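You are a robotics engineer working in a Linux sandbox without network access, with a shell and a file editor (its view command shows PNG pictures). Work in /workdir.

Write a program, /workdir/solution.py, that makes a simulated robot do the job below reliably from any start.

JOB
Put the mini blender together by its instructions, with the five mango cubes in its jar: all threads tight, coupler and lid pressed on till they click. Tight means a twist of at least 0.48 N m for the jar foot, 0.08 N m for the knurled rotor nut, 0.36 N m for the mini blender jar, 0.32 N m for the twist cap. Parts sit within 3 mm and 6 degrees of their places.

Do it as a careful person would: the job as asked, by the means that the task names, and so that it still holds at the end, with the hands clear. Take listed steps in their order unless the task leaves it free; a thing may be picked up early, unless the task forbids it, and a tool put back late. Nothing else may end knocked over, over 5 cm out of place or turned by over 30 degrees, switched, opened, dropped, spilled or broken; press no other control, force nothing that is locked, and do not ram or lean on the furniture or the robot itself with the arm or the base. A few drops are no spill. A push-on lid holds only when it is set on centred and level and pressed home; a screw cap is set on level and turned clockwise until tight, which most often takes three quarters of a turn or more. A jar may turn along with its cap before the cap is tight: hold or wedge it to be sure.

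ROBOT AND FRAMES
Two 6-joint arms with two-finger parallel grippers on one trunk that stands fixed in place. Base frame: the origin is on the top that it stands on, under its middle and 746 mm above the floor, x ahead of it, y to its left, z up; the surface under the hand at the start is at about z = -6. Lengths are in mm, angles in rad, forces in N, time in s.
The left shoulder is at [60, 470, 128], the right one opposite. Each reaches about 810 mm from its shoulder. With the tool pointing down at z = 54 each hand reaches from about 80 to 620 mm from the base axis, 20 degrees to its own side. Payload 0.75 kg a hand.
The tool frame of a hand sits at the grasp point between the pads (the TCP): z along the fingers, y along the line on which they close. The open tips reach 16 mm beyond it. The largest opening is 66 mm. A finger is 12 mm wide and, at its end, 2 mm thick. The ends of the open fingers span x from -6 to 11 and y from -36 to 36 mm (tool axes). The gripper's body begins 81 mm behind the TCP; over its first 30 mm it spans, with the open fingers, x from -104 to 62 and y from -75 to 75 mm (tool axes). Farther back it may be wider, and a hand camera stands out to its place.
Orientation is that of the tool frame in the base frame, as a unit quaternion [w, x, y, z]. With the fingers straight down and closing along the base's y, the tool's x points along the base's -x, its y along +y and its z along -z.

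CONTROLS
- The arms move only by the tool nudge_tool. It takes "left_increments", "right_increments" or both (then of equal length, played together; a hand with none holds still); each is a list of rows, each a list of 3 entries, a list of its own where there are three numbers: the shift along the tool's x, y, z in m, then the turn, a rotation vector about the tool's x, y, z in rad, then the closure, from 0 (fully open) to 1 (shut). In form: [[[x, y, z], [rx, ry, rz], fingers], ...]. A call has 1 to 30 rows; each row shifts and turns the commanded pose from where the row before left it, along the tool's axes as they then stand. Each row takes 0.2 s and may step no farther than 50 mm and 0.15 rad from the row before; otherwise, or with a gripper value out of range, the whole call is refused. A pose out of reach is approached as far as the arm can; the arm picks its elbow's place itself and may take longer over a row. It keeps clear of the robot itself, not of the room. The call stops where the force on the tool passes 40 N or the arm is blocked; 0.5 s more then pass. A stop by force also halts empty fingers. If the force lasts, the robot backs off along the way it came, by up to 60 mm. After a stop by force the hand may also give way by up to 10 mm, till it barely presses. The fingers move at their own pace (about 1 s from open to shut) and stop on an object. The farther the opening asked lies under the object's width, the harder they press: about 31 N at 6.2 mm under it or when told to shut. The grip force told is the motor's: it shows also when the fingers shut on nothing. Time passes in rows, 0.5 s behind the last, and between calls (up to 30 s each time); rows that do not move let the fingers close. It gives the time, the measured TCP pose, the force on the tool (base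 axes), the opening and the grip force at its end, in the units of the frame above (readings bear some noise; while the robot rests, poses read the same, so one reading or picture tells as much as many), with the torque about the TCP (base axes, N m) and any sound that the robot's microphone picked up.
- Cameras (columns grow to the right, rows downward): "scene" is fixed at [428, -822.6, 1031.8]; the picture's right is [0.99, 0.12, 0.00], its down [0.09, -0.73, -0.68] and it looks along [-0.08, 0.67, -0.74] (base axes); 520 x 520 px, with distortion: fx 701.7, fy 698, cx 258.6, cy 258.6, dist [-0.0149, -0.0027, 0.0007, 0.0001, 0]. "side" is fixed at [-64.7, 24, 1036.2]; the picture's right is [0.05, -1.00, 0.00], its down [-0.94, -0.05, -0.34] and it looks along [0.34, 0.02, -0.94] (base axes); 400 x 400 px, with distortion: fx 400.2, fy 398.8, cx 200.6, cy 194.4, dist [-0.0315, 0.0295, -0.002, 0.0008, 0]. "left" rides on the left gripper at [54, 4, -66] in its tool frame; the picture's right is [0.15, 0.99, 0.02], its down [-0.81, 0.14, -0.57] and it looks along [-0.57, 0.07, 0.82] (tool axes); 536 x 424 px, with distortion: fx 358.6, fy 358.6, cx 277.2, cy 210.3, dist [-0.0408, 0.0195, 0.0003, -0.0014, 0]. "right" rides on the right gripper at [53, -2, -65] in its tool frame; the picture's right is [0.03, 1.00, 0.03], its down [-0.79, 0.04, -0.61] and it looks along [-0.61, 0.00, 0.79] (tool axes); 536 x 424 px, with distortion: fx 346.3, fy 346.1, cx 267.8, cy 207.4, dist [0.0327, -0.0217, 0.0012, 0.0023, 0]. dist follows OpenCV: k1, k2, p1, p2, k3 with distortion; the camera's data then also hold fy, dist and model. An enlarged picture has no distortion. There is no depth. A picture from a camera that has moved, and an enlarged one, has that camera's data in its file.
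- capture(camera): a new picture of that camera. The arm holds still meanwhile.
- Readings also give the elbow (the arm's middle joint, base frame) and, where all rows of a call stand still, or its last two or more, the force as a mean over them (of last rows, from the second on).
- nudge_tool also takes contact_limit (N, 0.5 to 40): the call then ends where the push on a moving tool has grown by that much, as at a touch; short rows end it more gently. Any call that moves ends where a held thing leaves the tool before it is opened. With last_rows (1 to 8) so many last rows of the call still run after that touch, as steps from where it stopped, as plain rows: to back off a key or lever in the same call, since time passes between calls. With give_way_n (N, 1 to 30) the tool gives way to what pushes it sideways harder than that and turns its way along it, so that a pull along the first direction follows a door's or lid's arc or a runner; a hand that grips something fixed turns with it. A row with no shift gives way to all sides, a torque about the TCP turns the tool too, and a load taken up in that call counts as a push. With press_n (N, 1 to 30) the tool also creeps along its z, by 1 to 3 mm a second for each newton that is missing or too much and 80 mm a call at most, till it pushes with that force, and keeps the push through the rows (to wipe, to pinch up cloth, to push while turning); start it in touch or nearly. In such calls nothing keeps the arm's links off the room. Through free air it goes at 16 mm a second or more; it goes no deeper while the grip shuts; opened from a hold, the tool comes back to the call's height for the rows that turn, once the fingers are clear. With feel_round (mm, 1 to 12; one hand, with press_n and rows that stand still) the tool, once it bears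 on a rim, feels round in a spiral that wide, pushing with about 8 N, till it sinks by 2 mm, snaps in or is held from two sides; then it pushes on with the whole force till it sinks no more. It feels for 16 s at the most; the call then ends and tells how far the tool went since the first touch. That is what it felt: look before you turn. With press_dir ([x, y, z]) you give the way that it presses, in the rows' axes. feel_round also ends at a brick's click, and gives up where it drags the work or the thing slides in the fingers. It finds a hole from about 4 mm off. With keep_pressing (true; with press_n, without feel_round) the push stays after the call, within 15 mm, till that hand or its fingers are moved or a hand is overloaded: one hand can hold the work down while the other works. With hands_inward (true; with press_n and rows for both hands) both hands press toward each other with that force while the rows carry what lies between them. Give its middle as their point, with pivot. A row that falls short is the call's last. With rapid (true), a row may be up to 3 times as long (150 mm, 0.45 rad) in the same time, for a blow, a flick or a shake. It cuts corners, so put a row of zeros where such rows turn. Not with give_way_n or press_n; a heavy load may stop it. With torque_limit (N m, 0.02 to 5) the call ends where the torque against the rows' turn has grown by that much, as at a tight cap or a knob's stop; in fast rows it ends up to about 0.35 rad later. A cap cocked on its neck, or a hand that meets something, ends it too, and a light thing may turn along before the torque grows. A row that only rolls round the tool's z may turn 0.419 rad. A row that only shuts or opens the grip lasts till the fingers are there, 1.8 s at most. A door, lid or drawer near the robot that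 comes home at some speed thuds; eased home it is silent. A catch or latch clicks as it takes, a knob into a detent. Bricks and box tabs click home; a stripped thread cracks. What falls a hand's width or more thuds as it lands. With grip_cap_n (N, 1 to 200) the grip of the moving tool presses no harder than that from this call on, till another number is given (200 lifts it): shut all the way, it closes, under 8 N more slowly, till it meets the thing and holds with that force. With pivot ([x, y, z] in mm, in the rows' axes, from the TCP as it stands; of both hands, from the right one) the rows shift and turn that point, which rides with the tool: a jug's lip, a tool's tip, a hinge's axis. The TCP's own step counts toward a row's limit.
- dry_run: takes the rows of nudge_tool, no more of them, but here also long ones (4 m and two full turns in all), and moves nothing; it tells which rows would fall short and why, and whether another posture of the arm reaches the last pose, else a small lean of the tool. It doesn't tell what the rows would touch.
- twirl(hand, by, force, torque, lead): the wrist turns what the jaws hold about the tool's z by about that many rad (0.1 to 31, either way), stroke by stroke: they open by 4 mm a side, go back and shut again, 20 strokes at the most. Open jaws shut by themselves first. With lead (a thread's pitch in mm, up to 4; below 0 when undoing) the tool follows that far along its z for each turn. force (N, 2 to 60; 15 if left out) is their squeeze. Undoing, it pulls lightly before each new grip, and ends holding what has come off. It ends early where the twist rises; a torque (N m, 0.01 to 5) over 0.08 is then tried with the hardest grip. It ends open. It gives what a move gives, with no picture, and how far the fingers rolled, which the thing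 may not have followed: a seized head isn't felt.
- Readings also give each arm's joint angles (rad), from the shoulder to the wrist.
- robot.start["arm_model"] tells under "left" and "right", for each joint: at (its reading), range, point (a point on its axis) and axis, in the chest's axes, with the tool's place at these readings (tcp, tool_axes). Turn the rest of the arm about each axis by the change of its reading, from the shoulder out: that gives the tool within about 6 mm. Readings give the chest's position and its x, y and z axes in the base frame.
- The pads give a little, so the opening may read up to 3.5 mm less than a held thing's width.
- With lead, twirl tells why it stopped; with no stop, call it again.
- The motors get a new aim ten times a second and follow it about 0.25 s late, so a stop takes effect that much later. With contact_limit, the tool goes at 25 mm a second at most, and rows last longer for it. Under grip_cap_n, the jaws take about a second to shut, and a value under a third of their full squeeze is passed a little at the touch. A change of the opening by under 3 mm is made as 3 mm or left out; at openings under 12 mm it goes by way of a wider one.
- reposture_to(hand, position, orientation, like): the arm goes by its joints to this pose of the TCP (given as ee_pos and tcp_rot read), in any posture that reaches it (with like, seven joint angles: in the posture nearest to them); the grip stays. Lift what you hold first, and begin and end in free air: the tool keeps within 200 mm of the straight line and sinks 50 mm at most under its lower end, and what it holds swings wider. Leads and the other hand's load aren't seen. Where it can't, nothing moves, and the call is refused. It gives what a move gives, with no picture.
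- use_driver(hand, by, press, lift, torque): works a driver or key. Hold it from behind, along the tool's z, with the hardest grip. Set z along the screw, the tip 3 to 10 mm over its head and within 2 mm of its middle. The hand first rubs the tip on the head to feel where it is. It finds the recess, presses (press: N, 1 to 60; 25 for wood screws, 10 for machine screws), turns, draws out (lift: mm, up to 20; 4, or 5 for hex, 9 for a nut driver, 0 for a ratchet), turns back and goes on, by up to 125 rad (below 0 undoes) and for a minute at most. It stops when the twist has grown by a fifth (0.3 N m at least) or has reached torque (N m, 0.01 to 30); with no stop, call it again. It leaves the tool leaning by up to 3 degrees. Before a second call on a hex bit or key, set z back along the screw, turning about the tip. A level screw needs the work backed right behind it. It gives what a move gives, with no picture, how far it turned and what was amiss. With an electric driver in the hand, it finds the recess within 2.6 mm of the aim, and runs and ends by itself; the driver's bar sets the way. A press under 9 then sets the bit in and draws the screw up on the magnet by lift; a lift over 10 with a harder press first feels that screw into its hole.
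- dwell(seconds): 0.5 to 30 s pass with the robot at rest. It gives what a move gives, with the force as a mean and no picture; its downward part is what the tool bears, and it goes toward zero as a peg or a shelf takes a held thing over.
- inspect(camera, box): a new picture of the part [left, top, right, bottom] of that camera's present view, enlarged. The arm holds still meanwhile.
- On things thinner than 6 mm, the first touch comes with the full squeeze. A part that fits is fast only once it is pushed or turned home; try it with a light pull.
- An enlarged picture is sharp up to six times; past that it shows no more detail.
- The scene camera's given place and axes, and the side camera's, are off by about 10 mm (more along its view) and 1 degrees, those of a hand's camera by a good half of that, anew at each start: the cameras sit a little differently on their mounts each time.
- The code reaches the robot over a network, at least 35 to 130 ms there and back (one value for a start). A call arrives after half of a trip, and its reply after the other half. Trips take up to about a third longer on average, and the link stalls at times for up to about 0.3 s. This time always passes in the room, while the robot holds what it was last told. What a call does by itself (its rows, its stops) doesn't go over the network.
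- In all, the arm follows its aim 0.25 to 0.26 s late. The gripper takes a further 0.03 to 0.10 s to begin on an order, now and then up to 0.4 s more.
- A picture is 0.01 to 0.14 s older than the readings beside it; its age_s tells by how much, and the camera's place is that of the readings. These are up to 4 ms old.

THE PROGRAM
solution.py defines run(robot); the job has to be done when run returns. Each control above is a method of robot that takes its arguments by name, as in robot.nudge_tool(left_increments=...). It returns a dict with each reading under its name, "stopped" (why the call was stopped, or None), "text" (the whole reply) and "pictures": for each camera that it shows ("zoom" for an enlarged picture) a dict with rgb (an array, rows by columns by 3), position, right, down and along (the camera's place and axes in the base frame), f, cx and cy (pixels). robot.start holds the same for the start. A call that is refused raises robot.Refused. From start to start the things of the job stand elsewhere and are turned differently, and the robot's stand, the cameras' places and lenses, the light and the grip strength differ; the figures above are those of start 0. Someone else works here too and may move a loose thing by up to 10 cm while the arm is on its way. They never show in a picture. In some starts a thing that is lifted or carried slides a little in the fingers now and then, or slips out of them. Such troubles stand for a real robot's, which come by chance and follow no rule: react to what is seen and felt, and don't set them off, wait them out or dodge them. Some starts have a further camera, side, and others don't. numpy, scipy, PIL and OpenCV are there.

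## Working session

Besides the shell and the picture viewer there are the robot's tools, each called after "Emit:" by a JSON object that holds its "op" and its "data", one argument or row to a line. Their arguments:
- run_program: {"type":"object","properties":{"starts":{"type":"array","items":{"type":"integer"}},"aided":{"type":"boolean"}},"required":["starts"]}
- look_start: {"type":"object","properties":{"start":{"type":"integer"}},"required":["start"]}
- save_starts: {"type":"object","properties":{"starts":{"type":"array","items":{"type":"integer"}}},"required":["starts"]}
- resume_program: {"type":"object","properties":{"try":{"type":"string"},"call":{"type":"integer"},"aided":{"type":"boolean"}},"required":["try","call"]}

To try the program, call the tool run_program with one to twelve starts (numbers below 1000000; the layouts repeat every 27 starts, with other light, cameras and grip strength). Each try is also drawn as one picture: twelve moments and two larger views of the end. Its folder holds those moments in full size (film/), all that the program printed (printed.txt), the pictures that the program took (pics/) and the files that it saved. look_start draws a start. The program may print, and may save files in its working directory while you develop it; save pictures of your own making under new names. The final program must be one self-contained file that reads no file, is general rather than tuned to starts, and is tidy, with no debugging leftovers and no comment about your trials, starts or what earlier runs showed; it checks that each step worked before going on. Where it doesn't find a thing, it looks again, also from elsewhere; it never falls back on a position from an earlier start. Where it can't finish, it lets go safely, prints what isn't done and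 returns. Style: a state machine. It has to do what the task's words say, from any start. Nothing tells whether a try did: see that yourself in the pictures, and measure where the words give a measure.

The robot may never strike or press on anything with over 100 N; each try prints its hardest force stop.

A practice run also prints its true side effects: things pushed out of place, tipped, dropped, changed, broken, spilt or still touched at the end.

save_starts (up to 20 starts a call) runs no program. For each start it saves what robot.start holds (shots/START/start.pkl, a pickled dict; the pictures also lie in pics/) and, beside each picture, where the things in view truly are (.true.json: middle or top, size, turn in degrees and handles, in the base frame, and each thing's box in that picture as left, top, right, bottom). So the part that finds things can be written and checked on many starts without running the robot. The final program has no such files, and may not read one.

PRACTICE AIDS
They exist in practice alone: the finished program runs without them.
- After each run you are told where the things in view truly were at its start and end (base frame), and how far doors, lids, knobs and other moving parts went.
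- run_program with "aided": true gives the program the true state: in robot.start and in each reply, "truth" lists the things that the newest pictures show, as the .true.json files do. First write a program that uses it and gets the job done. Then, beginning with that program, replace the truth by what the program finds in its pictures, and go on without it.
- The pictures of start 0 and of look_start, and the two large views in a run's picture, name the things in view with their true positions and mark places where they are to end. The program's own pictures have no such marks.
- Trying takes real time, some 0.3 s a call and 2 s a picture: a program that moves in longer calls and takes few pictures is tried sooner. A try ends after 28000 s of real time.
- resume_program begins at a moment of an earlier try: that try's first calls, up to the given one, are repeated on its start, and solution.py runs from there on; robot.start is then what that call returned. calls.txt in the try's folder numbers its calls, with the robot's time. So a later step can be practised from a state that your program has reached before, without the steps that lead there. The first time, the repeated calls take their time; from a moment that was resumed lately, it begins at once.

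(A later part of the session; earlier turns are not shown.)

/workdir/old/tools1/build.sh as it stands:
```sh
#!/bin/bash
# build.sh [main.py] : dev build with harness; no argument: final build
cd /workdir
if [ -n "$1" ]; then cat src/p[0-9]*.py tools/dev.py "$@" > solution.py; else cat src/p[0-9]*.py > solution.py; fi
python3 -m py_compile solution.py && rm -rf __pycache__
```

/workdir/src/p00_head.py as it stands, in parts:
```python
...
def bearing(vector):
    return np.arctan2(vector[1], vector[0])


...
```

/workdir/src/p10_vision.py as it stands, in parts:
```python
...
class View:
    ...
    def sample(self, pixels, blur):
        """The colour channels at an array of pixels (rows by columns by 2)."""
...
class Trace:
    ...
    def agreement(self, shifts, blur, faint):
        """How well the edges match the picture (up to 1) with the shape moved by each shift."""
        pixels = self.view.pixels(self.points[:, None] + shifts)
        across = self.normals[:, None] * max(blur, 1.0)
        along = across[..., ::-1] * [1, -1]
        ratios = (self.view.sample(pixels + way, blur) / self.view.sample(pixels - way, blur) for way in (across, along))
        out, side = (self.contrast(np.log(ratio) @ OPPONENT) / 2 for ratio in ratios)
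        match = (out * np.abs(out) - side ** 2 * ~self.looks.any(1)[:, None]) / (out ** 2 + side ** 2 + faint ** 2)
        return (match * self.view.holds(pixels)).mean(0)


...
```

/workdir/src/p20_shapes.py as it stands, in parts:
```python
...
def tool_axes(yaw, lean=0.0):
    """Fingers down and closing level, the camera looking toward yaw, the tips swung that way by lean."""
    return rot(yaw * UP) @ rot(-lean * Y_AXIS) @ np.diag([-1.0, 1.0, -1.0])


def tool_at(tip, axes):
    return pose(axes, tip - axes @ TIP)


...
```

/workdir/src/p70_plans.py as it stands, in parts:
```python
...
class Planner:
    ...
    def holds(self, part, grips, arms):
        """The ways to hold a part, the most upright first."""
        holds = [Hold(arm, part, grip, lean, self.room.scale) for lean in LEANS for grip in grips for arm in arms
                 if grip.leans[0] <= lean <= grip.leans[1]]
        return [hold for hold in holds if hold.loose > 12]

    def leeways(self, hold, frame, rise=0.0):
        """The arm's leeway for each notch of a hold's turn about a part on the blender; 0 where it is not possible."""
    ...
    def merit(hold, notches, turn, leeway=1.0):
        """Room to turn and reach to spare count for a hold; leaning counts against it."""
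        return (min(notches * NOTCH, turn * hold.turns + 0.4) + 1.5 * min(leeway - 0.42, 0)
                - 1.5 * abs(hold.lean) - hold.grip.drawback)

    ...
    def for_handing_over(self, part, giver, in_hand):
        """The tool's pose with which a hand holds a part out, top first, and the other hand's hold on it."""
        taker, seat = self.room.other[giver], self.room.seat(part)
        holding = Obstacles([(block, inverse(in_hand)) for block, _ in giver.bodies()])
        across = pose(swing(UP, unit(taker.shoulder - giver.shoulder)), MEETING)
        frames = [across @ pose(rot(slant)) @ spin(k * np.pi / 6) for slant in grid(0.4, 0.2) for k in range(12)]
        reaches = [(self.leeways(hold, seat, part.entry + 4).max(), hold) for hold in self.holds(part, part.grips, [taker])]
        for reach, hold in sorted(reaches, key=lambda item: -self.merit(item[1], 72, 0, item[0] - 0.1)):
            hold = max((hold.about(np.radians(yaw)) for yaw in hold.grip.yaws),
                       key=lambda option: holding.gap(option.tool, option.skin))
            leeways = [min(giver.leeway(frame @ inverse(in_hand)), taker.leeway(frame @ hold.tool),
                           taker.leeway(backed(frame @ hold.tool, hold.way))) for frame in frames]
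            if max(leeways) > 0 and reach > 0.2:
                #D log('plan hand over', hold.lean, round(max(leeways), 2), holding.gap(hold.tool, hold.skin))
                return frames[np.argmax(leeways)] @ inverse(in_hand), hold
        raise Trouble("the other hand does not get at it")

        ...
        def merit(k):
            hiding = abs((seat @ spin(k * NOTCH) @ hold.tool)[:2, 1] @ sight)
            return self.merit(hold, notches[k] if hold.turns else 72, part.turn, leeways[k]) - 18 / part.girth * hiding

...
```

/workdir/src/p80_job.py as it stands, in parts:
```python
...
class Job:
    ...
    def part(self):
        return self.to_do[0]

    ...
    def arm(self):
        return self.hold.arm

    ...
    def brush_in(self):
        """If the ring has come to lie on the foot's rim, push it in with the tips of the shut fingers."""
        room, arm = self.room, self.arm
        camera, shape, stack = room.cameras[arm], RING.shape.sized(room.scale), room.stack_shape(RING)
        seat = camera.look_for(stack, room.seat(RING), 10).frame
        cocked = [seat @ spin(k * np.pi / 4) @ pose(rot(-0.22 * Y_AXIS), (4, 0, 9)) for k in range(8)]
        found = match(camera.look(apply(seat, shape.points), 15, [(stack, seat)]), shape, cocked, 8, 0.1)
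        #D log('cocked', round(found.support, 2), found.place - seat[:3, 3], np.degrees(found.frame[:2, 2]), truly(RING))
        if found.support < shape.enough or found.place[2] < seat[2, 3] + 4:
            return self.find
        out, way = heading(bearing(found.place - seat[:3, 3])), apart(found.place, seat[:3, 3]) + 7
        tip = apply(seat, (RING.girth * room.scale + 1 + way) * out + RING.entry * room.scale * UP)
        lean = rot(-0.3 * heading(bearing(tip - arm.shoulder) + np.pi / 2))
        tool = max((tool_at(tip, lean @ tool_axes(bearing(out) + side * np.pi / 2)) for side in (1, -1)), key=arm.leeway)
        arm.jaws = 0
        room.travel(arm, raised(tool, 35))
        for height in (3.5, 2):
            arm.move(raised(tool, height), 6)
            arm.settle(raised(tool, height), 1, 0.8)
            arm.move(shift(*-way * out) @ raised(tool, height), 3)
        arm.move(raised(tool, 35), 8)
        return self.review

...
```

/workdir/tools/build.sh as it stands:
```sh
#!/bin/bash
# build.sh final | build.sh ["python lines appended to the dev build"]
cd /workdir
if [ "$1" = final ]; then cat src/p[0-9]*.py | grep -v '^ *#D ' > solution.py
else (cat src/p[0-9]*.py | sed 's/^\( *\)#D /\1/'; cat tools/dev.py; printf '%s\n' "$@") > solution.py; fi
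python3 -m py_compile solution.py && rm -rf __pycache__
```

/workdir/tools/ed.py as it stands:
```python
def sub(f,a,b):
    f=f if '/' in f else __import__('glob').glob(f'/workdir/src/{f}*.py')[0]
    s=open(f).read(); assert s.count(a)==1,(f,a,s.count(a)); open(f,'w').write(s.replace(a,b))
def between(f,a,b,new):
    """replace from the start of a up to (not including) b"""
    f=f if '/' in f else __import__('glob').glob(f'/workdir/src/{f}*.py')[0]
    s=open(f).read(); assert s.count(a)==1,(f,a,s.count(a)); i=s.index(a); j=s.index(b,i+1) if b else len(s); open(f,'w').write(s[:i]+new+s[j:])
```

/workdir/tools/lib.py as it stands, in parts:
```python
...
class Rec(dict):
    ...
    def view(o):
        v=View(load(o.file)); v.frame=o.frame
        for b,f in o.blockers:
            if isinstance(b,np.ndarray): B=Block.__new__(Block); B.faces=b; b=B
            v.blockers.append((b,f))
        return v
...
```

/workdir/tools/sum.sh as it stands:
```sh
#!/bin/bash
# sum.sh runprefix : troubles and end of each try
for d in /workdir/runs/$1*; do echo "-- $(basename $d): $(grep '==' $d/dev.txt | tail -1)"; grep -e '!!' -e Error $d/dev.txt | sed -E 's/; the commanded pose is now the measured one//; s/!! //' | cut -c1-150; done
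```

```bash
cd /workdir; python3 - <<'E'
exec(open('/workdir/tools/ed.py').read())
sub('p10','''        ratios = (self.view.sample(pixels + way, blur) / self.view.sample(pixels - way, blur) for way in (across, along))
''','''        ratios = (self.view.sample(pixels + way, blur) / self.view.sample(pixels - way, blur)
                  for way in (across, along))
''')
sub('p70','''        reaches = [(self.leeways(hold, seat, part.entry + 4).max(), hold) for hold in self.holds(part, part.grips, [taker])]
        for reach, hold in sorted(reaches, key=lambda item: -self.merit(item[1], 72, 0, item[0] - 0.1)):
''','''        holds = self.holds(part, part.grips, [taker])
        reaches = [(self.leeways(hold, seat, part.entry + 4).max(), hold) for hold in holds]
        for reach, hold in sorted(reaches, key=lambda item: -self.merit(item[1], 72, 0, item[0] - 0.1)):
''')
sub('p80','''        tool = max((tool_at(tip, lean @ tool_axes(bearing(out) + side * np.pi / 2)) for side in (1, -1)), key=arm.leeway)
''','''        tools = [tool_at(tip, lean @ tool_axes(bearing(out) + side * np.pi / 2)) for side in (1, -1)]
        tool = max(tools, key=arm.leeway)
''')
E
tools/build.sh
```

```text
(no output)
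```

Emit:
{"op": "run_program", "data": {
  "starts": [110,111,113,115,118,120,121,122,124,126,128,130],
  "aided": true
}}

```text
start 110: the program ran to its end; ended at 1713 s after 918 calls; force stops 0; side effects: none; picture: runs/064_start110/film.png
truly, at the start (base frame, mm): mini blender base middle [383.0, 36.0, 46.0], turned -122.0 degrees; four-winged rotor middle [336.0, 348.0, 10.0], turned 140.0 degrees; sealing ring middle [473.0, 309.0, 28.0], turned 89.0 degrees; mango cube middle [204.0, -379.0, 21.0], turned 5.0 degrees; mango cube middle [327.0, 252.0, 13.0], turned 51.0 degrees; mango cube middle [244.0, -374.0, 21.0], turned -95.0 degrees; mango cube middle [251.0, -333.0, 21.0], turned 21.0 degrees; mango cube middle [308.0, -319.0, 21.0], turned 49.0 degrees; drive coupler middle [302.0, 216.0, 10.0], turned -88.0 degrees; jar foot middle [444.0, 194.0, 27.0], turned -132.0 degrees; knurled rotor nut middle [211.0, -341.0, 18.0], turned -56.0 degrees; mini blender jar middle [357.0, -191.0, 66.0], turned -40.0 degrees; mini blender lid middle [212.0, -224.0, 18.0], turned -12.0 degrees; twist cap middle [406.0, -323.0, 16.0], turned -115.0 degrees; blender jar tray middle [290.0, -271.0, 6.0], turned -75.0 degrees; small fruit board middle [260.0, -344.0, 7.0], turned 105.0 degrees
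truly, at the end (base frame, mm): mini blender base middle [376.0, 35.0, 46.0], turned -126.0 degrees; four-winged rotor middle [376.0, 35.0, 116.0], turned -117.0 degrees; sealing ring middle [376.0, 35.0, 107.0], turned -114.0 degrees; mango cube middle [368.0, 13.0, 133.0], turned -139.0 degrees; mango cube middle [384.0, 18.0, 119.0], turned 34.0 degrees; mango cube middle [398.0, 29.0, 140.0], turned 0.0 degrees; mango cube middle [367.0, 55.0, 138.0], turned -80.0 degrees; mango cube middle [393.0, 43.0, 125.0], turned 41.0 degrees; drive coupler middle [376.0, 35.0, 89.0], turned 45.0 degrees; jar foot middle [376.0, 35.0, 106.0], turned 90.0 degrees; knurled rotor nut middle [376.0, 35.0, 132.0], turned -130.0 degrees; mini blender jar middle [364.0, 49.0, 172.0], turned 131.0 degrees; mini blender lid middle [376.0, 35.0, 241.0], turned 148.0 degrees; twist cap middle [376.0, 35.0, 260.0], turned 26.0 degrees; small fruit board middle [260.0, -344.0, 7.0], turned 105.0 degrees; blender jar tray middle [290.0, -271.0, 6.0], turned -75.0 degrees
The blender is together.

start 111: the program ran to its end; ended at 1620 s after 818 calls; force stops 0; side effects: none; picture: runs/064_start111/film.png
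truly, at the start (base frame, mm): mini blender base middle [307.0, -11.0, 47.0], turned -145.0 degrees; four-winged rotor middle [330.0, 305.0, 10.0], turned -21.0 degrees; sealing ring middle [460.0, 300.0, 28.0], turned -99.0 degrees; mango cube middle [208.0, -372.0, 20.0], turned 134.0 degrees; mango cube middle [213.0, -319.0, 20.0], turned -100.0 degrees; mango cube middle [250.0, -325.0, 20.0], turned 141.0 degrees; mango cube middle [346.0, 231.0, 13.0], turned 60.0 degrees; mango cube middle [134.0, -294.0, 9.0], turned -112.0 degrees; drive coupler middle [277.0, 179.0, 10.0], turned -81.0 degrees; jar foot middle [444.0, 186.0, 28.0], turned -114.0 degrees; knurled rotor nut middle [268.0, -368.0, 18.0], turned 135.0 degrees; mini blender jar middle [414.0, -249.0, 68.0], turned -54.0 degrees; mini blender lid middle [253.0, -226.0, 18.0], turned 175.0 degrees; twist cap middle [410.0, -371.0, 16.0], turned 161.0 degrees; blender jar tray middle [319.0, -279.0, 5.0], turned -95.0 degrees; small fruit board middle [260.0, -349.0, 6.0], turned 84.0 degrees
truly, at the end (base frame, mm): mini blender base middle [304.0, -11.0, 47.0], turned -148.0 degrees; four-winged rotor middle [304.0, -11.0, 119.0], turned 88.0 degrees; sealing ring middle [304.0, -11.0, 110.0], turned 70.0 degrees; mango cube middle [303.0, -32.0, 135.0], turned 148.0 degrees; mango cube middle [313.0, 10.0, 138.0], turned -109.0 degrees; mango cube middle [321.0, 0.0, 121.0], turned -147.0 degrees; mango cube middle [320.0, -23.0, 128.0], turned 33.0 degrees; mango cube middle [286.0, -21.0, 120.0], turned 32.0 degrees; drive coupler middle [304.0, -11.0, 92.0], turned 97.0 degrees; jar foot middle [304.0, -11.0, 109.0], turned 158.0 degrees; knurled rotor nut middle [304.0, -11.0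, 135.0], turned -13.0 degrees; mini blender jar middle [286.0, -6.0, 177.0], turned 164.0 degrees; mini blender lid middle [304.0, -11.0, 248.0], turned -50.0 degrees; twist cap middle [304.0, -11.0, 267.0], turned -141.0 degrees; small fruit board middle [259.0, -349.0, 6.0], turned 84.0 degrees; blender jar tray middle [319.0, -279.0, 5.0], turned -95.0 degrees
The blender is together.

start 113: the program ran to its end; ended at 1847 s after 897 calls; force stops 0; side effects: none; picture: runs/064_start113/film.png
truly, at the start (base frame, mm): mini blender base middle [353.0, 67.0, 43.0], turned -34.0 degrees; four-winged rotor middle [258.0, 418.0, 6.0], turned -77.0 degrees; sealing ring middle [405.0, 414.0, 25.0], turned -80.0 degrees; mango cube middle [292.0, 325.0, 9.0], turned 36.0 degrees; mango cube middle [409.0, -269.0, 16.0], turned 19.0 degrees; mango cube middle [367.0, -223.0, 16.0], turned 30.0 degrees; mango cube middle [362.0, -277.0, 16.0], turned 114.0 degrees; mango cube middle [220.0, -314.0, 5.0], turned 29.0 degrees; drive coupler middle [233.0, 288.0, 6.0], turned 5.0 degrees; jar foot middle [428.0, 300.0, 24.0], turned 7.0 degrees; knurled rotor nut middle [427.0, -237.0, 14.0], turned 168.0 degrees; mini blender jar middle [463.0, -123.0, 65.0], turned -178.0 degrees; mini blender lid middle [331.0, -143.0, 14.0], turned 46.0 degrees; twist cap middle [502.0, -247.0, 12.0], turned 164.0 degrees; blender jar tray middle [398.0, -189.0, 1.0], turned -80.0 degrees; small fruit board middle [363.0, -256.0, 2.0], turned -84.0 degrees
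truly, at the end (base frame, mm): mini blender base middle [346.0, 67.0, 43.0], turned -42.0 degrees; four-winged rotor middle [346.0, 66.0, 117.0], turned -144.0 degrees; sealing ring middle [346.0, 68.0, 108.0], turned 73.0 degrees; mango cube middle [367.0, 60.0, 119.0], turned 71.0 degrees; mango cube middle [324.0, 72.0, 120.0], turned -113.0 degrees; mango cube middle [336.0, 85.0, 141.0], turned -174.0 degrees; mango cube middle [359.0, 82.0, 136.0], turned 169.0 degrees; mango cube middle [346.0, 87.0, 119.0], turned -168.0 degrees; drive coupler middle [346.0, 67.0, 89.0], turned -77.0 degrees; jar foot middle [346.0, 67.0, 107.0], turned 114.0 degrees; knurled rotor nut middle [346.0, 67.0, 134.0], turned 3.0 degrees; mini blender jar middle [356.0, 50.0, 177.0], turned -59.0 degrees; mini blender lid middle [346.0, 67.0, 249.0], turned -10.0 degrees; twist cap middle [346.0, 67.0, 269.0], turned -152.0 degrees; ripe mango bottle middle [327.0, -587.0, 66.0], turned 1.0 degrees; blender parts tray middle [331.0, 348.0, 8.0], turned -84.0 degrees
The blender is together.

start 115: the program ran to its end; ended at 1674 s after 890 calls; force stops 0; side effects: none; picture: runs/064_start115/film.png
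truly, at the start (base frame, mm): mini blender base middle [294.0, -11.0, 39.0], turned 177.0 degrees; four-winged rotor middle [276.0, 337.0, 2.0], turned 75.0 degrees; sealing ring middle [427.0, 283.0, 20.0], turned 52.0 degrees; mango cube middle [159.0, -295.0, 12.0], turned 159.0 degrees; mango cube middle [176.0, -244.0, 12.0], turned -73.0 degrees; mango cube middle [216.0, -302.0, 12.0], turned 142.0 degrees; mango cube middle [225.0, -244.0, 12.0], turned -2.0 degrees; mango cube middle [54.0, -276.0, 1.0], turned -156.0 degrees; drive coupler middle [250.0, 180.0, 2.0], turned -131.0 degrees; jar foot middle [408.0, 184.0, 19.0], turned -74.0 degrees; knurled rotor nut middle [263.0, 254.0, 2.0], turned -76.0 degrees; mini blender jar middle [354.0, -190.0, 60.0], turned 122.0 degrees; mini blender lid middle [209.0, -168.0, 10.0], turned 120.0 degrees; twist cap middle [342.0, -320.0, 8.0], turned 164.0 degrees; mini blender leaflet middle [547.0, -38.0, 114.0], turned -99.0 degrees; blender jar tray middle [263.0, -228.0, -3.0], turned -95.0 degrees
truly, at the end (base frame, mm): mini blender base middle [297.0, -16.0, 39.0], turned 173.0 degrees; four-winged rotor middle [297.0, -16.0, 111.0], turned -166.0 degrees; sealing ring middle [296.0, -16.0, 102.0], turned -165.0 degrees; mango cube middle [296.0, -19.0, 145.0], turned 137.0 degrees; mango cube middle [280.0, -30.0, 131.0], turned 38.0 degrees; mango cube middle [317.0, -6.0, 129.0], turned 119.0 degrees; mango cube middle [280.0, -3.0, 115.0], turned 68.0 degrees; mango cube middle [306.0, 3.0, 114.0], turned 151.0 degrees; drive coupler middle [297.0, -16.0, 84.0], turned -25.0 degrees; jar foot middle [297.0, -16.0, 101.0], turned 53.0 degrees; knurled rotor nut middle [297.0, -16.0, 127.0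], turned -91.0 degrees; mini blender jar middle [301.0, 3.0, 170.0], turned 75.0 degrees; mini blender lid middle [297.0, -16.0, 241.0], turned -121.0 degrees; twist cap middle [297.0, -16.0, 261.0], turned -135.0 degrees; small fruit board middle [211.0, -283.0, -2.0], turned 85.0 degrees; blender parts tray middle [341.0, 243.0, 4.0], turned -103.0 degrees
The blender is together.

start 118: the program ran to its end; ended at 1866 s after 977 calls; force stops 0; side effects: none; picture: runs/064_start118/film.png
truly, at the start (base frame, mm): mini blender base middle [380.0, 32.0, 45.0], turned -165.0 degrees; four-winged rotor middle [284.0, 363.0, 9.0], turned -84.0 degrees; sealing ring middle [432.0, 362.0, 26.0], turned -82.0 degrees; mango cube middle [262.0, -304.0, 20.0], turned -110.0 degrees; mango cube middle [251.0, -269.0, 20.0], turned 28.0 degrees; mango cube middle [312.0, -313.0, 20.0], turned -131.0 degrees; mango cube middle [324.0, -256.0, 20.0], turned -167.0 degrees; mango cube middle [173.0, -247.0, 8.0], turned 171.0 degrees; drive coupler middle [280.0, 253.0, 9.0], turned 127.0 degrees; jar foot middle [409.0, 235.0, 26.0], turned 165.0 degrees; knurled rotor nut middle [307.0, 277.0, 10.0], turned 174.0 degrees; mini blender jar middle [448.0, -170.0, 65.0], turned -91.0 degrees; mini blender lid middle [290.0, -156.0, 17.0], turned -109.0 degrees; twist cap middle [428.0, -301.0, 15.0], turned -48.0 degrees; small fruit board middle [303.0, -288.0, 6.0], turned 91.0 degrees; blender jar tray middle [358.0, -227.0, 5.0], turned -88.0 degrees
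truly, at the end (base frame, mm): mini blender base middle [380.0, 34.0, 45.0], turned -166.0 degrees; four-winged rotor middle [380.0, 33.0, 114.0], turned 35.0 degrees; sealing ring middle [379.0, 34.0, 106.0], turned 79.0 degrees; mango cube middle [375.0, 54.0, 136.0], turned -102.0 degrees; mango cube middle [382.0, 54.0, 116.0], turned -13.0 degrees; mango cube middle [361.0, 39.0, 119.0], turned -105.0 degrees; mango cube middle [397.0, 24.0, 116.0], turned 150.0 degrees; mango cube middle [396.0, 47.0, 132.0], turned -119.0 degrees; drive coupler middle [380.0, 34.0, 88.0], turned -80.0 degrees; jar foot middle [380.0, 34.0, 105.0], turned -61.0 degrees; knurled rotor nut middle [380.0, 34.0, 130.0], turned -50.0 degrees; mini blender jar middle [386.0, 51.0, 170.0], turned 69.0 degrees; mini blender lid middle [380.0, 34.0, 239.0], turned 31.0 degrees; twist cap middle [380.0, 34.0, 257.0], turned 29.0 degrees; small fruit board middle [303.0, -288.0, 6.0], turned 91.0 degrees; blender parts tray middle [360.0, 311.0, 11.0], turned -94.0 degrees
mango cube, pick: it is not where it was
mango cube, pick: it is not where it was
The blender is together.

start 120: the program ran to its end; ended at 1839 s after 941 calls; force stops 1, the hardest at 40 N; side effects: none; picture: runs/064_start120/film.png
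truly, at the start (base frame, mm): mini blender base middle [289.0, -16.0, 44.0], turned 40.0 degrees; four-winged rotor middle [255.0, 375.0, 7.0], turned 170.0 degrees; sealing ring middle [397.0, 340.0, 25.0], turned 73.0 degrees; mango cube middle [54.0, -282.0, 17.0], turned -8.0 degrees; mango cube middle [88.0, -232.0, 17.0], turned 155.0 degrees; mango cube middle [111.0, -285.0, 17.0], turned 147.0 degrees; mango cube middle [141.0, -248.0, 17.0], turned -75.0 degrees; mango cube middle [176.0, -286.0, 17.0], turned 128.0 degrees; drive coupler middle [213.0, 253.0, 6.0], turned -86.0 degrees; jar foot middle [353.0, 240.0, 24.0], turned -158.0 degrees; knurled rotor nut middle [266.0, 298.0, 7.0], turned 82.0 degrees; mini blender jar middle [282.0, -219.0, 65.0], turned -117.0 degrees; mini blender lid middle [128.0, -151.0, 14.0], turned 64.0 degrees; twist cap middle [234.0, -325.0, 12.0], turned -125.0 degrees; blender jar tray middle [182.0, -234.0, 1.0], turned -109.0 degrees; blender parts tray middle [307.0, 301.0, 9.0], turned -103.0 degrees
truly, at the end (base frame, mm): mini blender base middle [288.0, -14.0, 44.0], turned 39.0 degrees; four-winged rotor middle [288.0, -14.0, 118.0], turned -80.0 degrees; sealing ring middle [287.0, -14.0, 109.0], turned -115.0 degrees; mango cube middle [282.0, -7.0, 153.0], turned -29.0 degrees; mango cube middle [265.0, -19.0, 137.0], turned 88.0 degrees; mango cube middle [298.0, 6.0, 139.0], turned 154.0 degrees; mango cube middle [289.0, -35.0, 135.0], turned 74.0 degrees; mango cube middle [274.0, -31.0, 119.0], turned 153.0 degrees; drive coupler middle [288.0, -14.0, 90.0], turned 61.0 degrees; jar foot middle [288.0, -14.0, 108.0], turned -25.0 degrees; knurled rotor nut middle [288.0, -14.0, 134.0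], turned 131.0 degrees; mini blender jar middle [271.0, -5.0, 178.0], turned 150.0 degrees; mini blender lid middle [288.0, -14.0, 251.0], turned -22.0 degrees; twist cap middle [288.0, -14.0, 270.0], turned 133.0 degrees; blender parts tray middle [307.0, 301.0, 9.0], turned -103.0 degrees; blender jar tray middle [182.0, -234.0, 1.0], turned -109.0 degrees
rotor nut, pick: it is not where it was
rotor nut, lower: stopped in row 4 (left hand): the force on the tool passed its limit at 40 N (the readings are from after the stop); the commanded pose is now the measured one
The blender is together.

start 121: the program ran to its end; ended at 1617 s after 841 calls; force stops 0; side effects: none; picture: runs/064_start121/film.png
truly, at the start (base frame, mm): mini blender base middle [326.0, 17.0, 44.0], turned -141.0 degrees; four-winged rotor middle [290.0, 385.0, 8.0], turned -165.0 degrees; sealing ring middle [453.0, 348.0, 27.0], turned 87.0 degrees; mango cube middle [299.0, -272.0, 18.0], turned -158.0 degrees; mango cube middle [303.0, -235.0, 18.0], turned 71.0 degrees; mango cube middle [308.0, 271.0, 11.0], turned 125.0 degrees; mango cube middle [360.0, -224.0, 18.0], turned -79.0 degrees; mango cube middle [160.0, -259.0, 7.0], turned -9.0 degrees; drive coupler middle [287.0, 219.0, 8.0], turned 69.0 degrees; jar foot middle [422.0, 220.0, 25.0], turned -81.0 degrees; knurled rotor nut middle [333.0, -260.0, 16.0], turned 73.0 degrees; mini blender jar middle [451.0, -177.0, 64.0], turned -59.0 degrees; mini blender lid middle [293.0, -156.0, 16.0], turned 122.0 degrees; twist cap middle [470.0, -285.0, 14.0], turned 75.0 degrees; blender jar tray middle [379.0, -199.0, 4.0], turned -86.0 degrees; small fruit board middle [338.0, -262.0, 4.0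], turned 94.0 degrees
truly, at the end (base frame, mm): mini blender base middle [327.0, 15.0, 44.0], turned -142.0 degrees; four-winged rotor middle [327.0, 15.0, 113.0], turned -123.0 degrees; sealing ring middle [327.0, 16.0, 105.0], turned -124.0 degrees; mango cube middle [319.0, 33.0, 116.0], turned -140.0 degrees; mango cube middle [348.0, 17.0, 116.0], turned 20.0 degrees; mango cube middle [333.0, -4.0, 115.0], turned -132.0 degrees; mango cube middle [344.0, 1.0, 130.0], turned -145.0 degrees; mango cube middle [336.0, 33.0, 134.0], turned -31.0 degrees; drive coupler middle [327.0, 15.0, 87.0], turned 178.0 degrees; jar foot middle [327.0, 15.0, 104.0], turned 49.0 degrees; knurled rotor nut middle [327.0, 15.0, 129.0], turned 143.0 degrees; mini blender jar middle [323.0, 33.0, 170.0], turned 105.0 degrees; mini blender lid middle [327.0, 15.0, 239.0], turned 36.0 degrees; twist cap middle [327.0, 15.0, 258.0], turned 122.0 degrees; blender parts tray middle [373.0, 292.0, 11.0], turned -93.0 degrees; small fruit board middle [338.0, -261.0, 4.0], turned 94.0 degrees
The blender is together.

start 122: the program ran to its end; ended at 1822 s after 984 calls; force stops 0; side effects: none; picture: runs/064_start122/film.png
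truly, at the start (base frame, mm): mini blender base middle [315.0, 7.0, 40.0], turned -51.0 degrees; four-winged rotor middle [243.0, 346.0, 3.0], turned 84.0 degrees; sealing ring middle [383.0, 340.0, 22.0], turned 112.0 degrees; mango cube middle [251.0, 250.0, 6.0], turned 178.0 degrees; mango cube middle [210.0, -281.0, 13.0], turned -102.0 degrees; mango cube middle [222.0, -321.0, 13.0], turned -31.0 degrees; mango cube middle [262.0, -290.0, 13.0], turned 149.0 degrees; mango cube middle [179.0, -323.0, 13.0], turned 135.0 degrees; drive coupler middle [230.0, 189.0, 3.0], turned 49.0 degrees; jar foot middle [363.0, 209.0, 21.0], turned -145.0 degrees; knurled rotor nut middle [303.0, -335.0, 11.0], turned 164.0 degrees; mini blender jar middle [373.0, -211.0, 62.0], turned -85.0 degrees; mini blender lid middle [213.0, -182.0, 10.0], turned 104.0 degrees; twist cap middle [363.0, -355.0, 8.0], turned -167.0 degrees; blender jar tray middle [294.0, -257.0, -2.0], turned -95.0 degrees; blender parts tray middle [306.0, 280.0, 5.0], turned -91.0 degrees
truly, at the end (base frame, mm): mini blender base middle [311.0, 7.0, 40.0], turned -55.0 degrees; four-winged rotor middle [310.0, 6.0, 114.0], turned -160.0 degrees; sealing ring middle [310.0, 7.0, 105.0], turned -110.0 degrees; mango cube middle [324.0, -9.0, 119.0], turned -158.0 degrees; mango cube middle [291.0, 16.0, 116.0], turned -31.0 degrees; mango cube middle [330.0, 19.0, 133.0], turned -6.0 degrees; mango cube middle [300.0, 27.0, 134.0], turned -114.0 degrees; mango cube middle [318.0, 26.0, 117.0], turned 178.0 degrees; drive coupler middle [311.0, 7.0, 86.0], turned -19.0 degrees; jar foot middle [311.0, 7.0, 104.0], turned -12.0 degrees; knurled rotor nut middle [311.0, 7.0, 131.0], turned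 -18.0 degrees; mini blender jar middle [307.0, 26.0, 174.0], turned 102.0 degrees; mini blender lid middle [311.0, 7.0, 247.0], turned -125.0 degrees; twist cap middle [311.0, 7.0, 267.0], turned -48.0 degrees; small fruit board middle [244.0, -313.0, -1.0], turned 85.0 degrees; blender parts tray middle [306.0, 280.0, 5.0], turned -91.0 degrees
The blender is together.

start 124: the program ran to its end; ended at 1676 s after 875 calls; force stops 0; side effects: none; picture: runs/064_start124/film.png
truly, at the start (base frame, mm): mini blender base middle [319.0, 2.0, 44.0], turned -65.0 degrees; four-winged rotor middle [285.0, 383.0, 7.0], turned -95.0 degrees; sealing ring middle [447.0, 332.0, 25.0], turned -77.0 degrees; mango cube middle [286.0, 290.0, 10.0], turned -54.0 degrees; mango cube middle [162.0, -261.0, 18.0], turned -97.0 degrees; mango cube middle [113.0, -334.0, 18.0], turned -128.0 degrees; mango cube middle [201.0, -274.0, 18.0], turned 89.0 degrees; mango cube middle [229.0, -341.0, 18.0], turned -117.0 degrees; drive coupler middle [274.0, 245.0, 7.0], turned -118.0 degrees; jar foot middle [410.0, 240.0, 25.0], turned -60.0 degrees; knurled rotor nut middle [180.0, -324.0, 15.0], turned -64.0 degrees; mini blender jar middle [332.0, -228.0, 65.0], turned 116.0 degrees; mini blender lid middle [197.0, -181.0, 15.0], turned -49.0 degrees; twist cap middle [304.0, -336.0, 13.0], turned 68.0 degrees; blender jar tray middle [239.0, -258.0, 3.0], turned -101.0 degrees; blender parts tray middle [362.0, 291.0, 9.0], turned -100.0 degrees
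truly, at the end (base frame, mm): mini blender base middle [318.0, 3.0, 44.0], turned -65.0 degrees; four-winged rotor middle [318.0, 4.0, 117.0], turned -5.0 degrees; sealing ring middle [318.0, 3.0, 108.0], turned 73.0 degrees; mango cube middle [327.0, -17.0, 121.0], turned -61.0 degrees; mango cube middle [308.0, 23.0, 123.0], turned 27.0 degrees; mango cube middle [331.0, 18.0, 119.0], turned 158.0 degrees; mango cube middle [319.0, 28.0, 141.0], turned 51.0 degrees; mango cube middle [339.0, 11.0, 137.0], turned -132.0 degrees; drive coupler middle [318.0, 3.0, 89.0], turned -11.0 degrees; jar foot middle [318.0, 3.0, 107.0], turned 72.0 degrees; knurled rotor nut middle [318.0, 3.0, 133.0], turned 73.0 degrees; mini blender jar middle [336.0, 11.0, 175.0], turned 25.0 degrees; mini blender lid middle [318.0, 3.0, 247.0], turned -133.0 degrees; twist cap middle [318.0, 3.0, 266.0], turned -141.0 degrees; blender parts tray middle [362.0, 291.0, 9.0], turned -100.0 degrees; small fruit board middle [179.0, -307.0, 3.0], turned 79.0 degrees
The blender is together.

start 126: the program ran to its end; ended at 1633 s after 824 calls; force stops 0; side effects: none; picture: runs/064_start126/film.png
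truly, at the start (base frame, mm): mini blender base middle [321.0, 50.0, 37.0], turned -130.0 degrees; four-winged rotor middle [274.0, 393.0, 2.0], turned 153.0 degrees; sealing ring middle [437.0, 369.0, 21.0], turned 86.0 degrees; mango cube middle [248.0, -268.0, 12.0], turned 162.0 degrees; mango cube middle [288.0, 317.0, 5.0], turned 164.0 degrees; mango cube middle [290.0, -290.0, 12.0], turned -152.0 degrees; mango cube middle [318.0, -216.0, 12.0], turned -45.0 degrees; mango cube middle [157.0, -212.0, 1.0], turned -47.0 degrees; drive coupler middle [256.0, 266.0, 2.0], turned 13.0 degrees; jar foot middle [427.0, 279.0, 19.0], turned 61.0 degrees; knurled rotor nut middle [271.0, -228.0, 10.0], turned 177.0 degrees; mini blender jar middle [441.0, -130.0, 58.0], turned 155.0 degrees; mini blender lid middle [293.0, -125.0, 10.0], turned 90.0 degrees; twist cap middle [431.0, -246.0, 8.0], turned -59.0 degrees; blender jar tray middle [355.0, -190.0, -2.0], turned -89.0 degrees; small fruit board middle [307.0, -255.0, -2.0], turned 91.0 degrees
truly, at the end (base frame, mm): mini blender base middle [316.0, 53.0, 37.0], turned -144.0 degrees; four-winged rotor middle [315.0, 53.0, 106.0], turned -133.0 degrees; sealing ring middle [316.0, 53.0, 98.0], turned -119.0 degrees; mango cube middle [335.0, 50.0, 126.0], turned 133.0 degrees; mango cube middle [322.0, 33.0, 110.0], turned -141.0 degrees; mango cube middle [323.0, 71.0, 125.0], turned -122.0 degrees; mango cube middle [313.0, 31.0, 129.0], turned 21.0 degrees; mango cube middle [296.0, 54.0, 108.0], turned -7.0 degrees; drive coupler middle [316.0, 53.0, 80.0], turned 116.0 degrees; jar foot middle [316.0, 53.0, 97.0], turned -170.0 degrees; knurled rotor nut middle [316.0, 53.0, 122.0], turned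 -129.0 degrees; mini blender jar middle [326.0, 37.0, 163.0], turned -57.0 degrees; mini blender lid middle [316.0, 53.0, 231.0], turned -164.0 degrees; twist cap middle [316.0, 53.0, 250.0], turned 33.0 degrees; green mango bottle middle [375.0, -570.0, 69.0], turned 45.0 degrees; blender parts tray middle [356.0, 314.0, 5.0], turned -94.0 degrees
The blender is together.

start 128: the program ran to its end; ended at 1775 s after 915 calls; force stops 0; side effects: none; picture: runs/064_start128/film.png
truly, at the start (base frame, mm): mini blender base middle [355.0, 43.0, 48.0], turned 102.0 degrees; four-winged rotor middle [319.0, 370.0, 11.0], turned -92.0 degrees; sealing ring middle [458.0, 338.0, 27.0], turned -87.0 degrees; mango cube middle [223.0, -311.0, 22.0], turned -167.0 degrees; mango cube middle [216.0, -265.0, 22.0], turned -32.0 degrees; mango cube middle [277.0, -316.0, 22.0], turned -84.0 degrees; mango cube middle [303.0, -255.0, 22.0], turned -110.0 degrees; mango cube middle [340.0, -282.0, 22.0], turned -58.0 degrees; drive coupler middle [278.0, 243.0, 11.0], turned -72.0 degrees; jar foot middle [430.0, 235.0, 29.0], turned 124.0 degrees; knurled rotor nut middle [351.0, 270.0, 11.0], turned -42.0 degrees; mini blender jar middle [400.0, -206.0, 70.0], turned 127.0 degrees; mini blender lid middle [264.0, -156.0, 19.0], turned -96.0 degrees; twist cap middle [395.0, -308.0, 17.0], turned -141.0 degrees; blender jar tray middle [327.0, -224.0, 7.0], turned -95.0 degrees; small fruit board middle [272.0, -282.0, 7.0], turned 85.0 degrees
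truly, at the end (base frame, mm): mini blender base middle [355.0, 45.0, 48.0], turned 98.0 degrees; four-winged rotor middle [355.0, 44.0, 121.0], turned 40.0 degrees; sealing ring middle [354.0, 45.0, 113.0], turned 74.0 degrees; mango cube middle [334.0, 49.0, 122.0], turned -110.0 degrees; mango cube middle [337.0, 58.0, 140.0], turned -114.0 degrees; mango cube middle [369.0, 62.0, 143.0], turned -46.0 degrees; mango cube middle [375.0, 39.0, 124.0], turned -145.0 degrees; mango cube middle [357.0, 65.0, 123.0], turned 0.0 degrees; drive coupler middle [355.0, 45.0, 94.0], turned 46.0 degrees; jar foot middle [355.0, 45.0, 112.0], turned -91.0 degrees; knurled rotor nut middle [355.0, 45.0, 138.0], turned -126.0 degrees; mini blender jar middle [362.0, 27.0, 181.0], turned -68.0 degrees; mini blender lid middle [355.0, 45.0, 253.0], turned 166.0 degrees; twist cap middle [355.0, 45.0, 272.0], turned -69.0 degrees; small fruit board middle [272.0, -282.0, 7.0], turned 85.0 degrees; blender parts tray middle [384.0, 291.0, 12.0], turned -96.0 degrees
jar foot, lower: it does not go in
The blender is together.

start 130: the program ran to its end; ended at 5707 s after 2536 calls; force stops 0; side effects: none; picture: runs/064_start130/film.png
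truly, at the start (base frame, mm): mini blender base middle [329.0, 12.0, 40.0], turned 26.0 degrees; four-winged rotor middle [338.0, 338.0, 3.0], turned -28.0 degrees; sealing ring middle [484.0, 321.0, 21.0], turned 101.0 degrees; mango cube middle [235.0, -296.0, 13.0], turned -68.0 degrees; mango cube middle [296.0, -295.0, 13.0], turned 33.0 degrees; mango cube middle [284.0, -357.0, 13.0], turned -39.0 degrees; mango cube middle [320.0, 287.0, 5.0], turned 147.0 degrees; mango cube middle [154.0, -329.0, 1.0], turned 18.0 degrees; drive coupler middle [308.0, 202.0, 2.0], turned 104.0 degrees; jar foot middle [446.0, 231.0, 20.0], turned 52.0 degrees; knurled rotor nut middle [250.0, -329.0, 10.0], turned -49.0 degrees; mini blender jar middle [427.0, -221.0, 61.0], turned -22.0 degrees; mini blender lid middle [302.0, -195.0, 10.0], turned 46.0 degrees; twist cap middle [436.0, -346.0, 8.0], turned -105.0 degrees; blender jar tray middle [345.0, -261.0, -2.0], turned -96.0 degrees; blender parts tray middle [400.0, 273.0, 5.0], turned -96.0 degrees
truly, at the end (base frame, mm): mini blender base middle [328.0, 13.0, 40.0], turned 25.0 degrees; four-winged rotor middle [328.0, 13.0, 112.0], turned 65.0 degrees; sealing ring middle [328.0, 14.0, 103.0], turned -112.0 degrees; mango cube middle [317.0, -4.0, 126.0], turned -32.0 degrees; mango cube middle [349.0, 18.0, 116.0], turned 31.0 degrees; mango cube middle [339.0, 33.0, 132.0], turned -20.0 degrees; mango cube middle [343.0, -4.0, 135.0], turned 119.0 degrees; mango cube middle [154.0, -329.0, 1.0], turned 18.0 degrees; jar foot middle [328.0, 13.0, 102.0], turned -114.0 degrees; knurled rotor nut middle [328.0, 13.0, 129.0], turned 17.0 degrees; mini blender jar middle [310.0, 20.0, 171.0], turned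 160.0 degrees; mini blender lid middle [354.0, -212.0, 10.0], turned 47.0 degrees; twist cap middle [436.0, -346.0, 8.0], turned -105.0 degrees; small fruit board middle [293.0, -322.0, -1.0], turned 84.0 degrees; blender jar tray middle [345.0, -261.0, -2.0], turned -96.0 degrees; blender parts tray middle [399.0, 273.0, 5.0], turned -96.0 degrees
rotor nut, lower: it does not go in
mango cube, find: it is not to be found
mango cube, pick: no hand gets at it
mango cube, pick: no hand gets at it
mango cube, find: there is no place to look from
mango cube, find: there is no place to look from
mango cube, pick: no hand gets at it
mango cube, find: there is no place to look from
mango cube, find: there is no place to look from
mango cube, pick: no hand gets at it
mango cube, find: there is no place to look from
Not done: mango cube, lid, twist cap
```

```bash
cd /workdir; tools/sum.sh 064; grep -n 'mango' runs/064_start130/dev.txt | grep -e hint -e '==' -e '!!' -e located | sed -E 's/ +/ /g; s/ real .*//' | cut -c1-140 | head -90
```

```text
-- 064_start110: [915] == :finish sim 1695s real 2551s cpu 274s
[918] The blender is together.
-- 064_start111: [815] == :finish sim 1604s real 2503s cpu 274s
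[818] The blender is together.
-- 064_start113: [894] == :finish sim 1830s real 2674s cpu 308s
[897] The blender is together.
-- 064_start115: [887] == :finish sim 1656s real 2558s cpu 291s
[890] The blender is together.
-- 064_start118: [975] == :finish sim 1850s real 2764s cpu 310s
[714] mango cube, pick: it is not where it was
[817] mango cube, pick: it is not where it was
[977] The blender is together.
-- 064_start120: [938] == :finish sim 1822s real 2728s cpu 311s
[305] rotor nut, pick: it is not where it was
[346] rotor nut, lower: stopped in row 4 (left hand): the force on the tool passed its limit at 40 N (the readings are from after the stop)
[941] The blender is together.
-- 064_start121: [839] == :finish sim 1601s real 2446s cpu 274s
[841] The blender is together.
-- 064_start122: [981] == :finish sim 1804s real 2767s cpu 286s
[984] The blender is together.
-- 064_start124: [872] == :finish sim 1659s real 2544s cpu 295s
[875] The blender is together.
-- 064_start126: [820] == :finish sim 1614s real 2378s cpu 275s
[824] The blender is together.
-- 064_start128: [911] == :finish sim 1755s real 2705s cpu 300s
[179] jar foot, lower: it does not go in
[915] The blender is together.
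-- 064_start130: [2534] == mango cube:finish sim 5692s real 6239s cpu 1792s
[338] rotor nut, lower: it does not go in
[1048] mango cube, find: it is not to be found
[1068] mango cube, pick: no hand gets at it
[1334] mango cube, pick: no hand gets at it
[1452] mango cube, find: there is no place to look from
[1561] mango cube, find: there is no place to look from
[1684] mango cube, pick: no hand gets at it
[1812] mango cube, find: there is no place to look from
[2052] mango cube, find: there is no place to look from
[2169] mango cube, pick: no hand gets at it
[2534] mango cube, find: there is no place to look from
[2536] Not done: mango cube, lid, twist cap
44:[43] hint mango cube 0.9 at [ 293.3 -295.8 -0.5] off [-2.7 -0.8 -2.8]
45:[44] hint mango cube 0.85 at [ 232. -295.9 -1.4] off [-3. 0.1 -3.7]
49:[48] hint mango cube 0.85 at [ 281.8 -358.7 -2.9] off [-2.2 -1.7 -5.1]
51:[49] hint mango cube 0.0 at [ 587.7 -135. -2.3] off [291.7 160. -4.6]
58:[54] hint mango cube 0.79 at [318.5 286.5 0.8] off [-1.5 -0.5 6.1]
66:[62] hint mango cube 0.0 at [ 567.2 -160.1 -2.8] off [271.2 134.9 -5.1]
70:[66] hint mango cube 0.0 at [282.7 50.8 -0.3] off [ -37.3 -236.2 5. ]
74:[70] hint mango cube 0.0 at [ 137.5 -352.9 -1. ] off [-16.5 -23.9 8.3]
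80:[76] hint mango cube 0.0 at [400.4 22.9 0.2] off [ 80.4 -264.1 5.4]
90:[86] hint mango cube 0.0 at [ 456. -186.9 1.4] off [160. 108.1 -0.9]
92:[87] hint mango cube 0.0 at [ 188.5 -447.3 1.3] off [ 34.5 -118.3 10.5]
98:[94] hint mango cube 0.0 at [ 246.5 -701.9 -3.9] off [ -37.5 -344.9 -6.1]
100:[95] hint mango cube 0.0 at [ 182.3 -481.4 -2.9] off [ 28.3 -152.4 6.4]
106:[102] hint mango cube 0.0 at [ 596.6 -116. -3. ] off [300.6 179. -5.2]
112:[109] hint mango cube 0.0 at [ 599.7 -161.9 1.3] off [303.7 133.1 -0.9]
114:[110] hint mango cube 0.0 at [567.7 -56. 0.6] off [271.7 239. -1.6]
118:[114] hint mango cube 0.0 at [392.1 -54.6 -3.7] off [ 96.1 240.4 -5.9]
394:[642] == mango cube:find sim 1304s
399:[646] located mango cube at [ 292.3 -295.8 3.3] off [-3.7 -0.8 1.1]
400:[646] == mango cube:pick sim 1318s
408:[655] == mango cube:fill sim 1336s
411:[667] == mango cube:go_on sim 1358s
412:[667] == mango cube:find sim 1358s
417:[672] located mango cube at [ 280.1 -358.1 3.6] off [-3.9 -1.1 1.4]
418:[672] == mango cube:pick sim 1375s
426:[681] == mango cube:fill sim 1388s
429:[692] == mango cube:go_on sim 1411s
430:[692] == mango cube:find sim 1411s
435:[697] located mango cube at [ 231.8 -296.2 1.6] off [-3.2 -0.2 -0.7]
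436:[697] == mango cube:pick sim 1427s
444:[709] == mango cube:fill sim 1446s
447:[721] == mango cube:go_on sim 1468s
448:[721] == mango cube:find sim 1468s
453:[725] located mango cube at [320.3 285.7 -3.4] off [ 0.3 -1.3 1.8]
454:[725] == mango cube:pick sim 1481s
462:[734] == mango cube:fill sim 1498s
465:[744] == mango cube:go_on sim 1518s
466:[744] == mango cube:find sim 1518s
470:[747] hint mango cube 0.0 at [ 583.3 -135.8 -1.6] off [ 234.3 -153.8 -103.9]
471:[748] hint mango cube 0.56 at [ 591. -134.1 -2.7] off [ 242. -152.1 -105. ]
477:[754] hint mango cube 0.0 at [ 181.3 -348.1 -1.2] off [ 27.3 -19.1 8. ]
478:[755] hint mango cube 0.58 at [ 577.3 -158.2 -0.9] off [ 234.3 -154.2 -121.6]
479:[756] hint mango cube 0.6 at [306.8 -43.1 -1.3] off [ -10.2 -39.1 -115.5]
483:[760] hint mango cube 0.0 at [279.7 49.5 -0.9] off [ -69.3 31.5 -103.2]
487:[764] hint mango cube 0.0 at [ 138.4 -348.6 -1.1] off [-15.6 -19.6 8.1]
489:[765] hint mango cube 0.0 at [ 87. -170.9 -0.6] off [-67. 158.1 8.6]
491:[766] hint mango cube 0.0 at [ 145.9 -308.7 -1.6] off [-8.1 20.3 7.6]
497:[772] hint mango cube 0.0 at [305.2 97.8 -3.9] off [ -43.8 79.8 -106.1]
499:[773] hint mango cube 0.0 at [303.7 88.2 0.8] off [ -45.3 70.2 -101.4]
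501:[774] hint mango cube 0.0 at [409.3 30.7 -1.3] off [ 60.3 12.7 -103.6]
503:[775] hint mango cube 0.0 at [403.6 25.1 0.3] off [ 54.6 7.1 -102. ]
505:[776] hint mango cube 0.0 at [394.5 20.9 -1.8] off [ 45.5 2.9 -104. ]
507:[777] hint mango cube 0.0 at [ 92.6 -133. -0.9] off [-61.4 196. 8.4]
511:[780] hint mango cube 0.0 at [ 68.7 102.9 -1.6] off [-248.3 106.9 -115.9]
513:[781] hint mango cube 0.0 at [ 99.8 -72.5 0.5] off [-217.2 -68.5 -113.7]
515:[782] hint mango cube 0.0 at [ 138.7 -123.1 -1.1] off [-96.3 172.9 -3.4]
519:[785] hint mango cube 0.0 at [146.8 -32.7 -0.7] off [-170.2 -28.7 -114.9]
521:[786] hint mango cube 0.0 at [ 143. -307.5 -0.7] off [-11. 21.5 8.6]
526:[792] hint mango cube 0.61 at [ 553.2 -123.9 -0.4] off [ 204.2 -141.9 -102.6]
527:[793] hint mango cube 0.56 at [ 560.8 -135. 0.5] off [ 211.8 -153. -101.8]
529:[794] hint mango cube 0.0 at [ 193.6 -438.6 -1.3] off [ 39.6 -109.6 8. ]
533:[798] hint mango cube 0.0 at [550.3 194.2 0.1] off [230.3 -92.8 5.3]
537:[802] hint mango cube 0.0 at [ 246.3 -701.9 -2.7] off [ -37.7 -344.9 -5. ]
539:[803] hint mango cube 0.0 at [ 246.7 -698.4 -1. ] off [ -37.3 -341.4 -3.3]
541:[804] hint mango cube 0.0 at [ 183.8 -477.5 -2.6] off [ 29.8 -148.5 6.6]
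543:[805] hint mango cube 0.0 at [ 238. -641.4 -1. ] off [ -46. -284.4 -3.3]
545:[806] hint mango cube 0.0 at [ 229.8 -403.9 -1.9] off [-54.2 -46.9 -4.1]
547:[807] hint mango cube 0.0 at [ 306.8 -550.1 2.1] off [ 22.8 -193.1 -0.2]
552:[814] hint mango cube 0.61 at [ 553. -144.8 -1.5] off [ 210. -140.8 -122.2]
553:[815] hint mango cube 0.61 at [283.9 -33.4 1.3] off [ -33.1 -29.4 -113. ]
555:[816] hint mango cube 0.0 at [ 597.1 -115.2 -0.2] off [ 248.1 -133.2 -102.5]
556:[817] hint mango cube 0.56 at [292.2 -37.3 2.7] off [ -24.8 -33.3 -111.5]
560:[821] hint mango cube 0.0 at [270.4 37.4 -1.1] off [ -46.6 41.4 -115.4]
562:[822] hint mango cube 0.0 at [276.7 43.8 -0.8] off [ -72.3 25.8 -103. ]
565:[826] hint mango cube 0.57 at [ 599.5 -162.7 0.7] off [ 256.5 -158.7 -120.1]
567:[827] hint mango cube 0.0 at [567. -56.4 -1. ] off [ 218. -74.4 -103.3]
569:[828] hint mango cube 0.0 at [ 352.4 -289. 0.2] off [56.4 6. -2. ]
573:[832] hint mango cube 0.0 at [372.5 46.3 -1. ] off [ 23.5 28.3 -103.3]
575:[833] hint mango cube 0.0 at [ 386.5 -106.1 -0.5] off [ 43.5 -102.1 -121.3]
587:[842] hint mango cube 0.55 at [ 588.4 -139.4 -1.8] off [ 239.4 -157.4 -104.1]
589:[843] hint mango cube 0.0 at [ 588.1 -132.9 -2.4] off [ 239.1 -150.9 -104.6]
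591:[844] hint mango cube 0.0 at [ 577. -141.2 1.6] off [ 228. -159.2 -100.7]
596:[850] hint mango cube 0.63 at [ 571.8 -158.2 -0.8] off [ 228.8 -154.2 -121.5]
598:[851] hint mango cube 0.0 at [ 181.6 -348.5 -0.8] off [ 27.6 -19.5 8.5]
600:[852] hint mango cube 0.0 at [ 234.4 -406.4 -2.1] off [-49.6 -49.4 -4.4]
604:[856] hint mango cube 0.0 at [234.2 257. -0.3] off [-85.8 -30. 5. ]
608:[860] hint mango cube 0.0 at [ 137.1 -346.6 -0.6] off [-16.9 -17.6 8.7]
610:[861] hint mango cube 0.0 at [ 123.4 -229.3 -0.7] off [-30.6 99.7 8.5]
612:[862] hint mango cube 0.0 at [ 146.3 -308.5 -1.1] off [-7.7 20.5 8.2]
614:[863] hint mango cube 0.0 at [ 115.9 -310.2 -1.3] off [-38.1 18.8 8. ]
```

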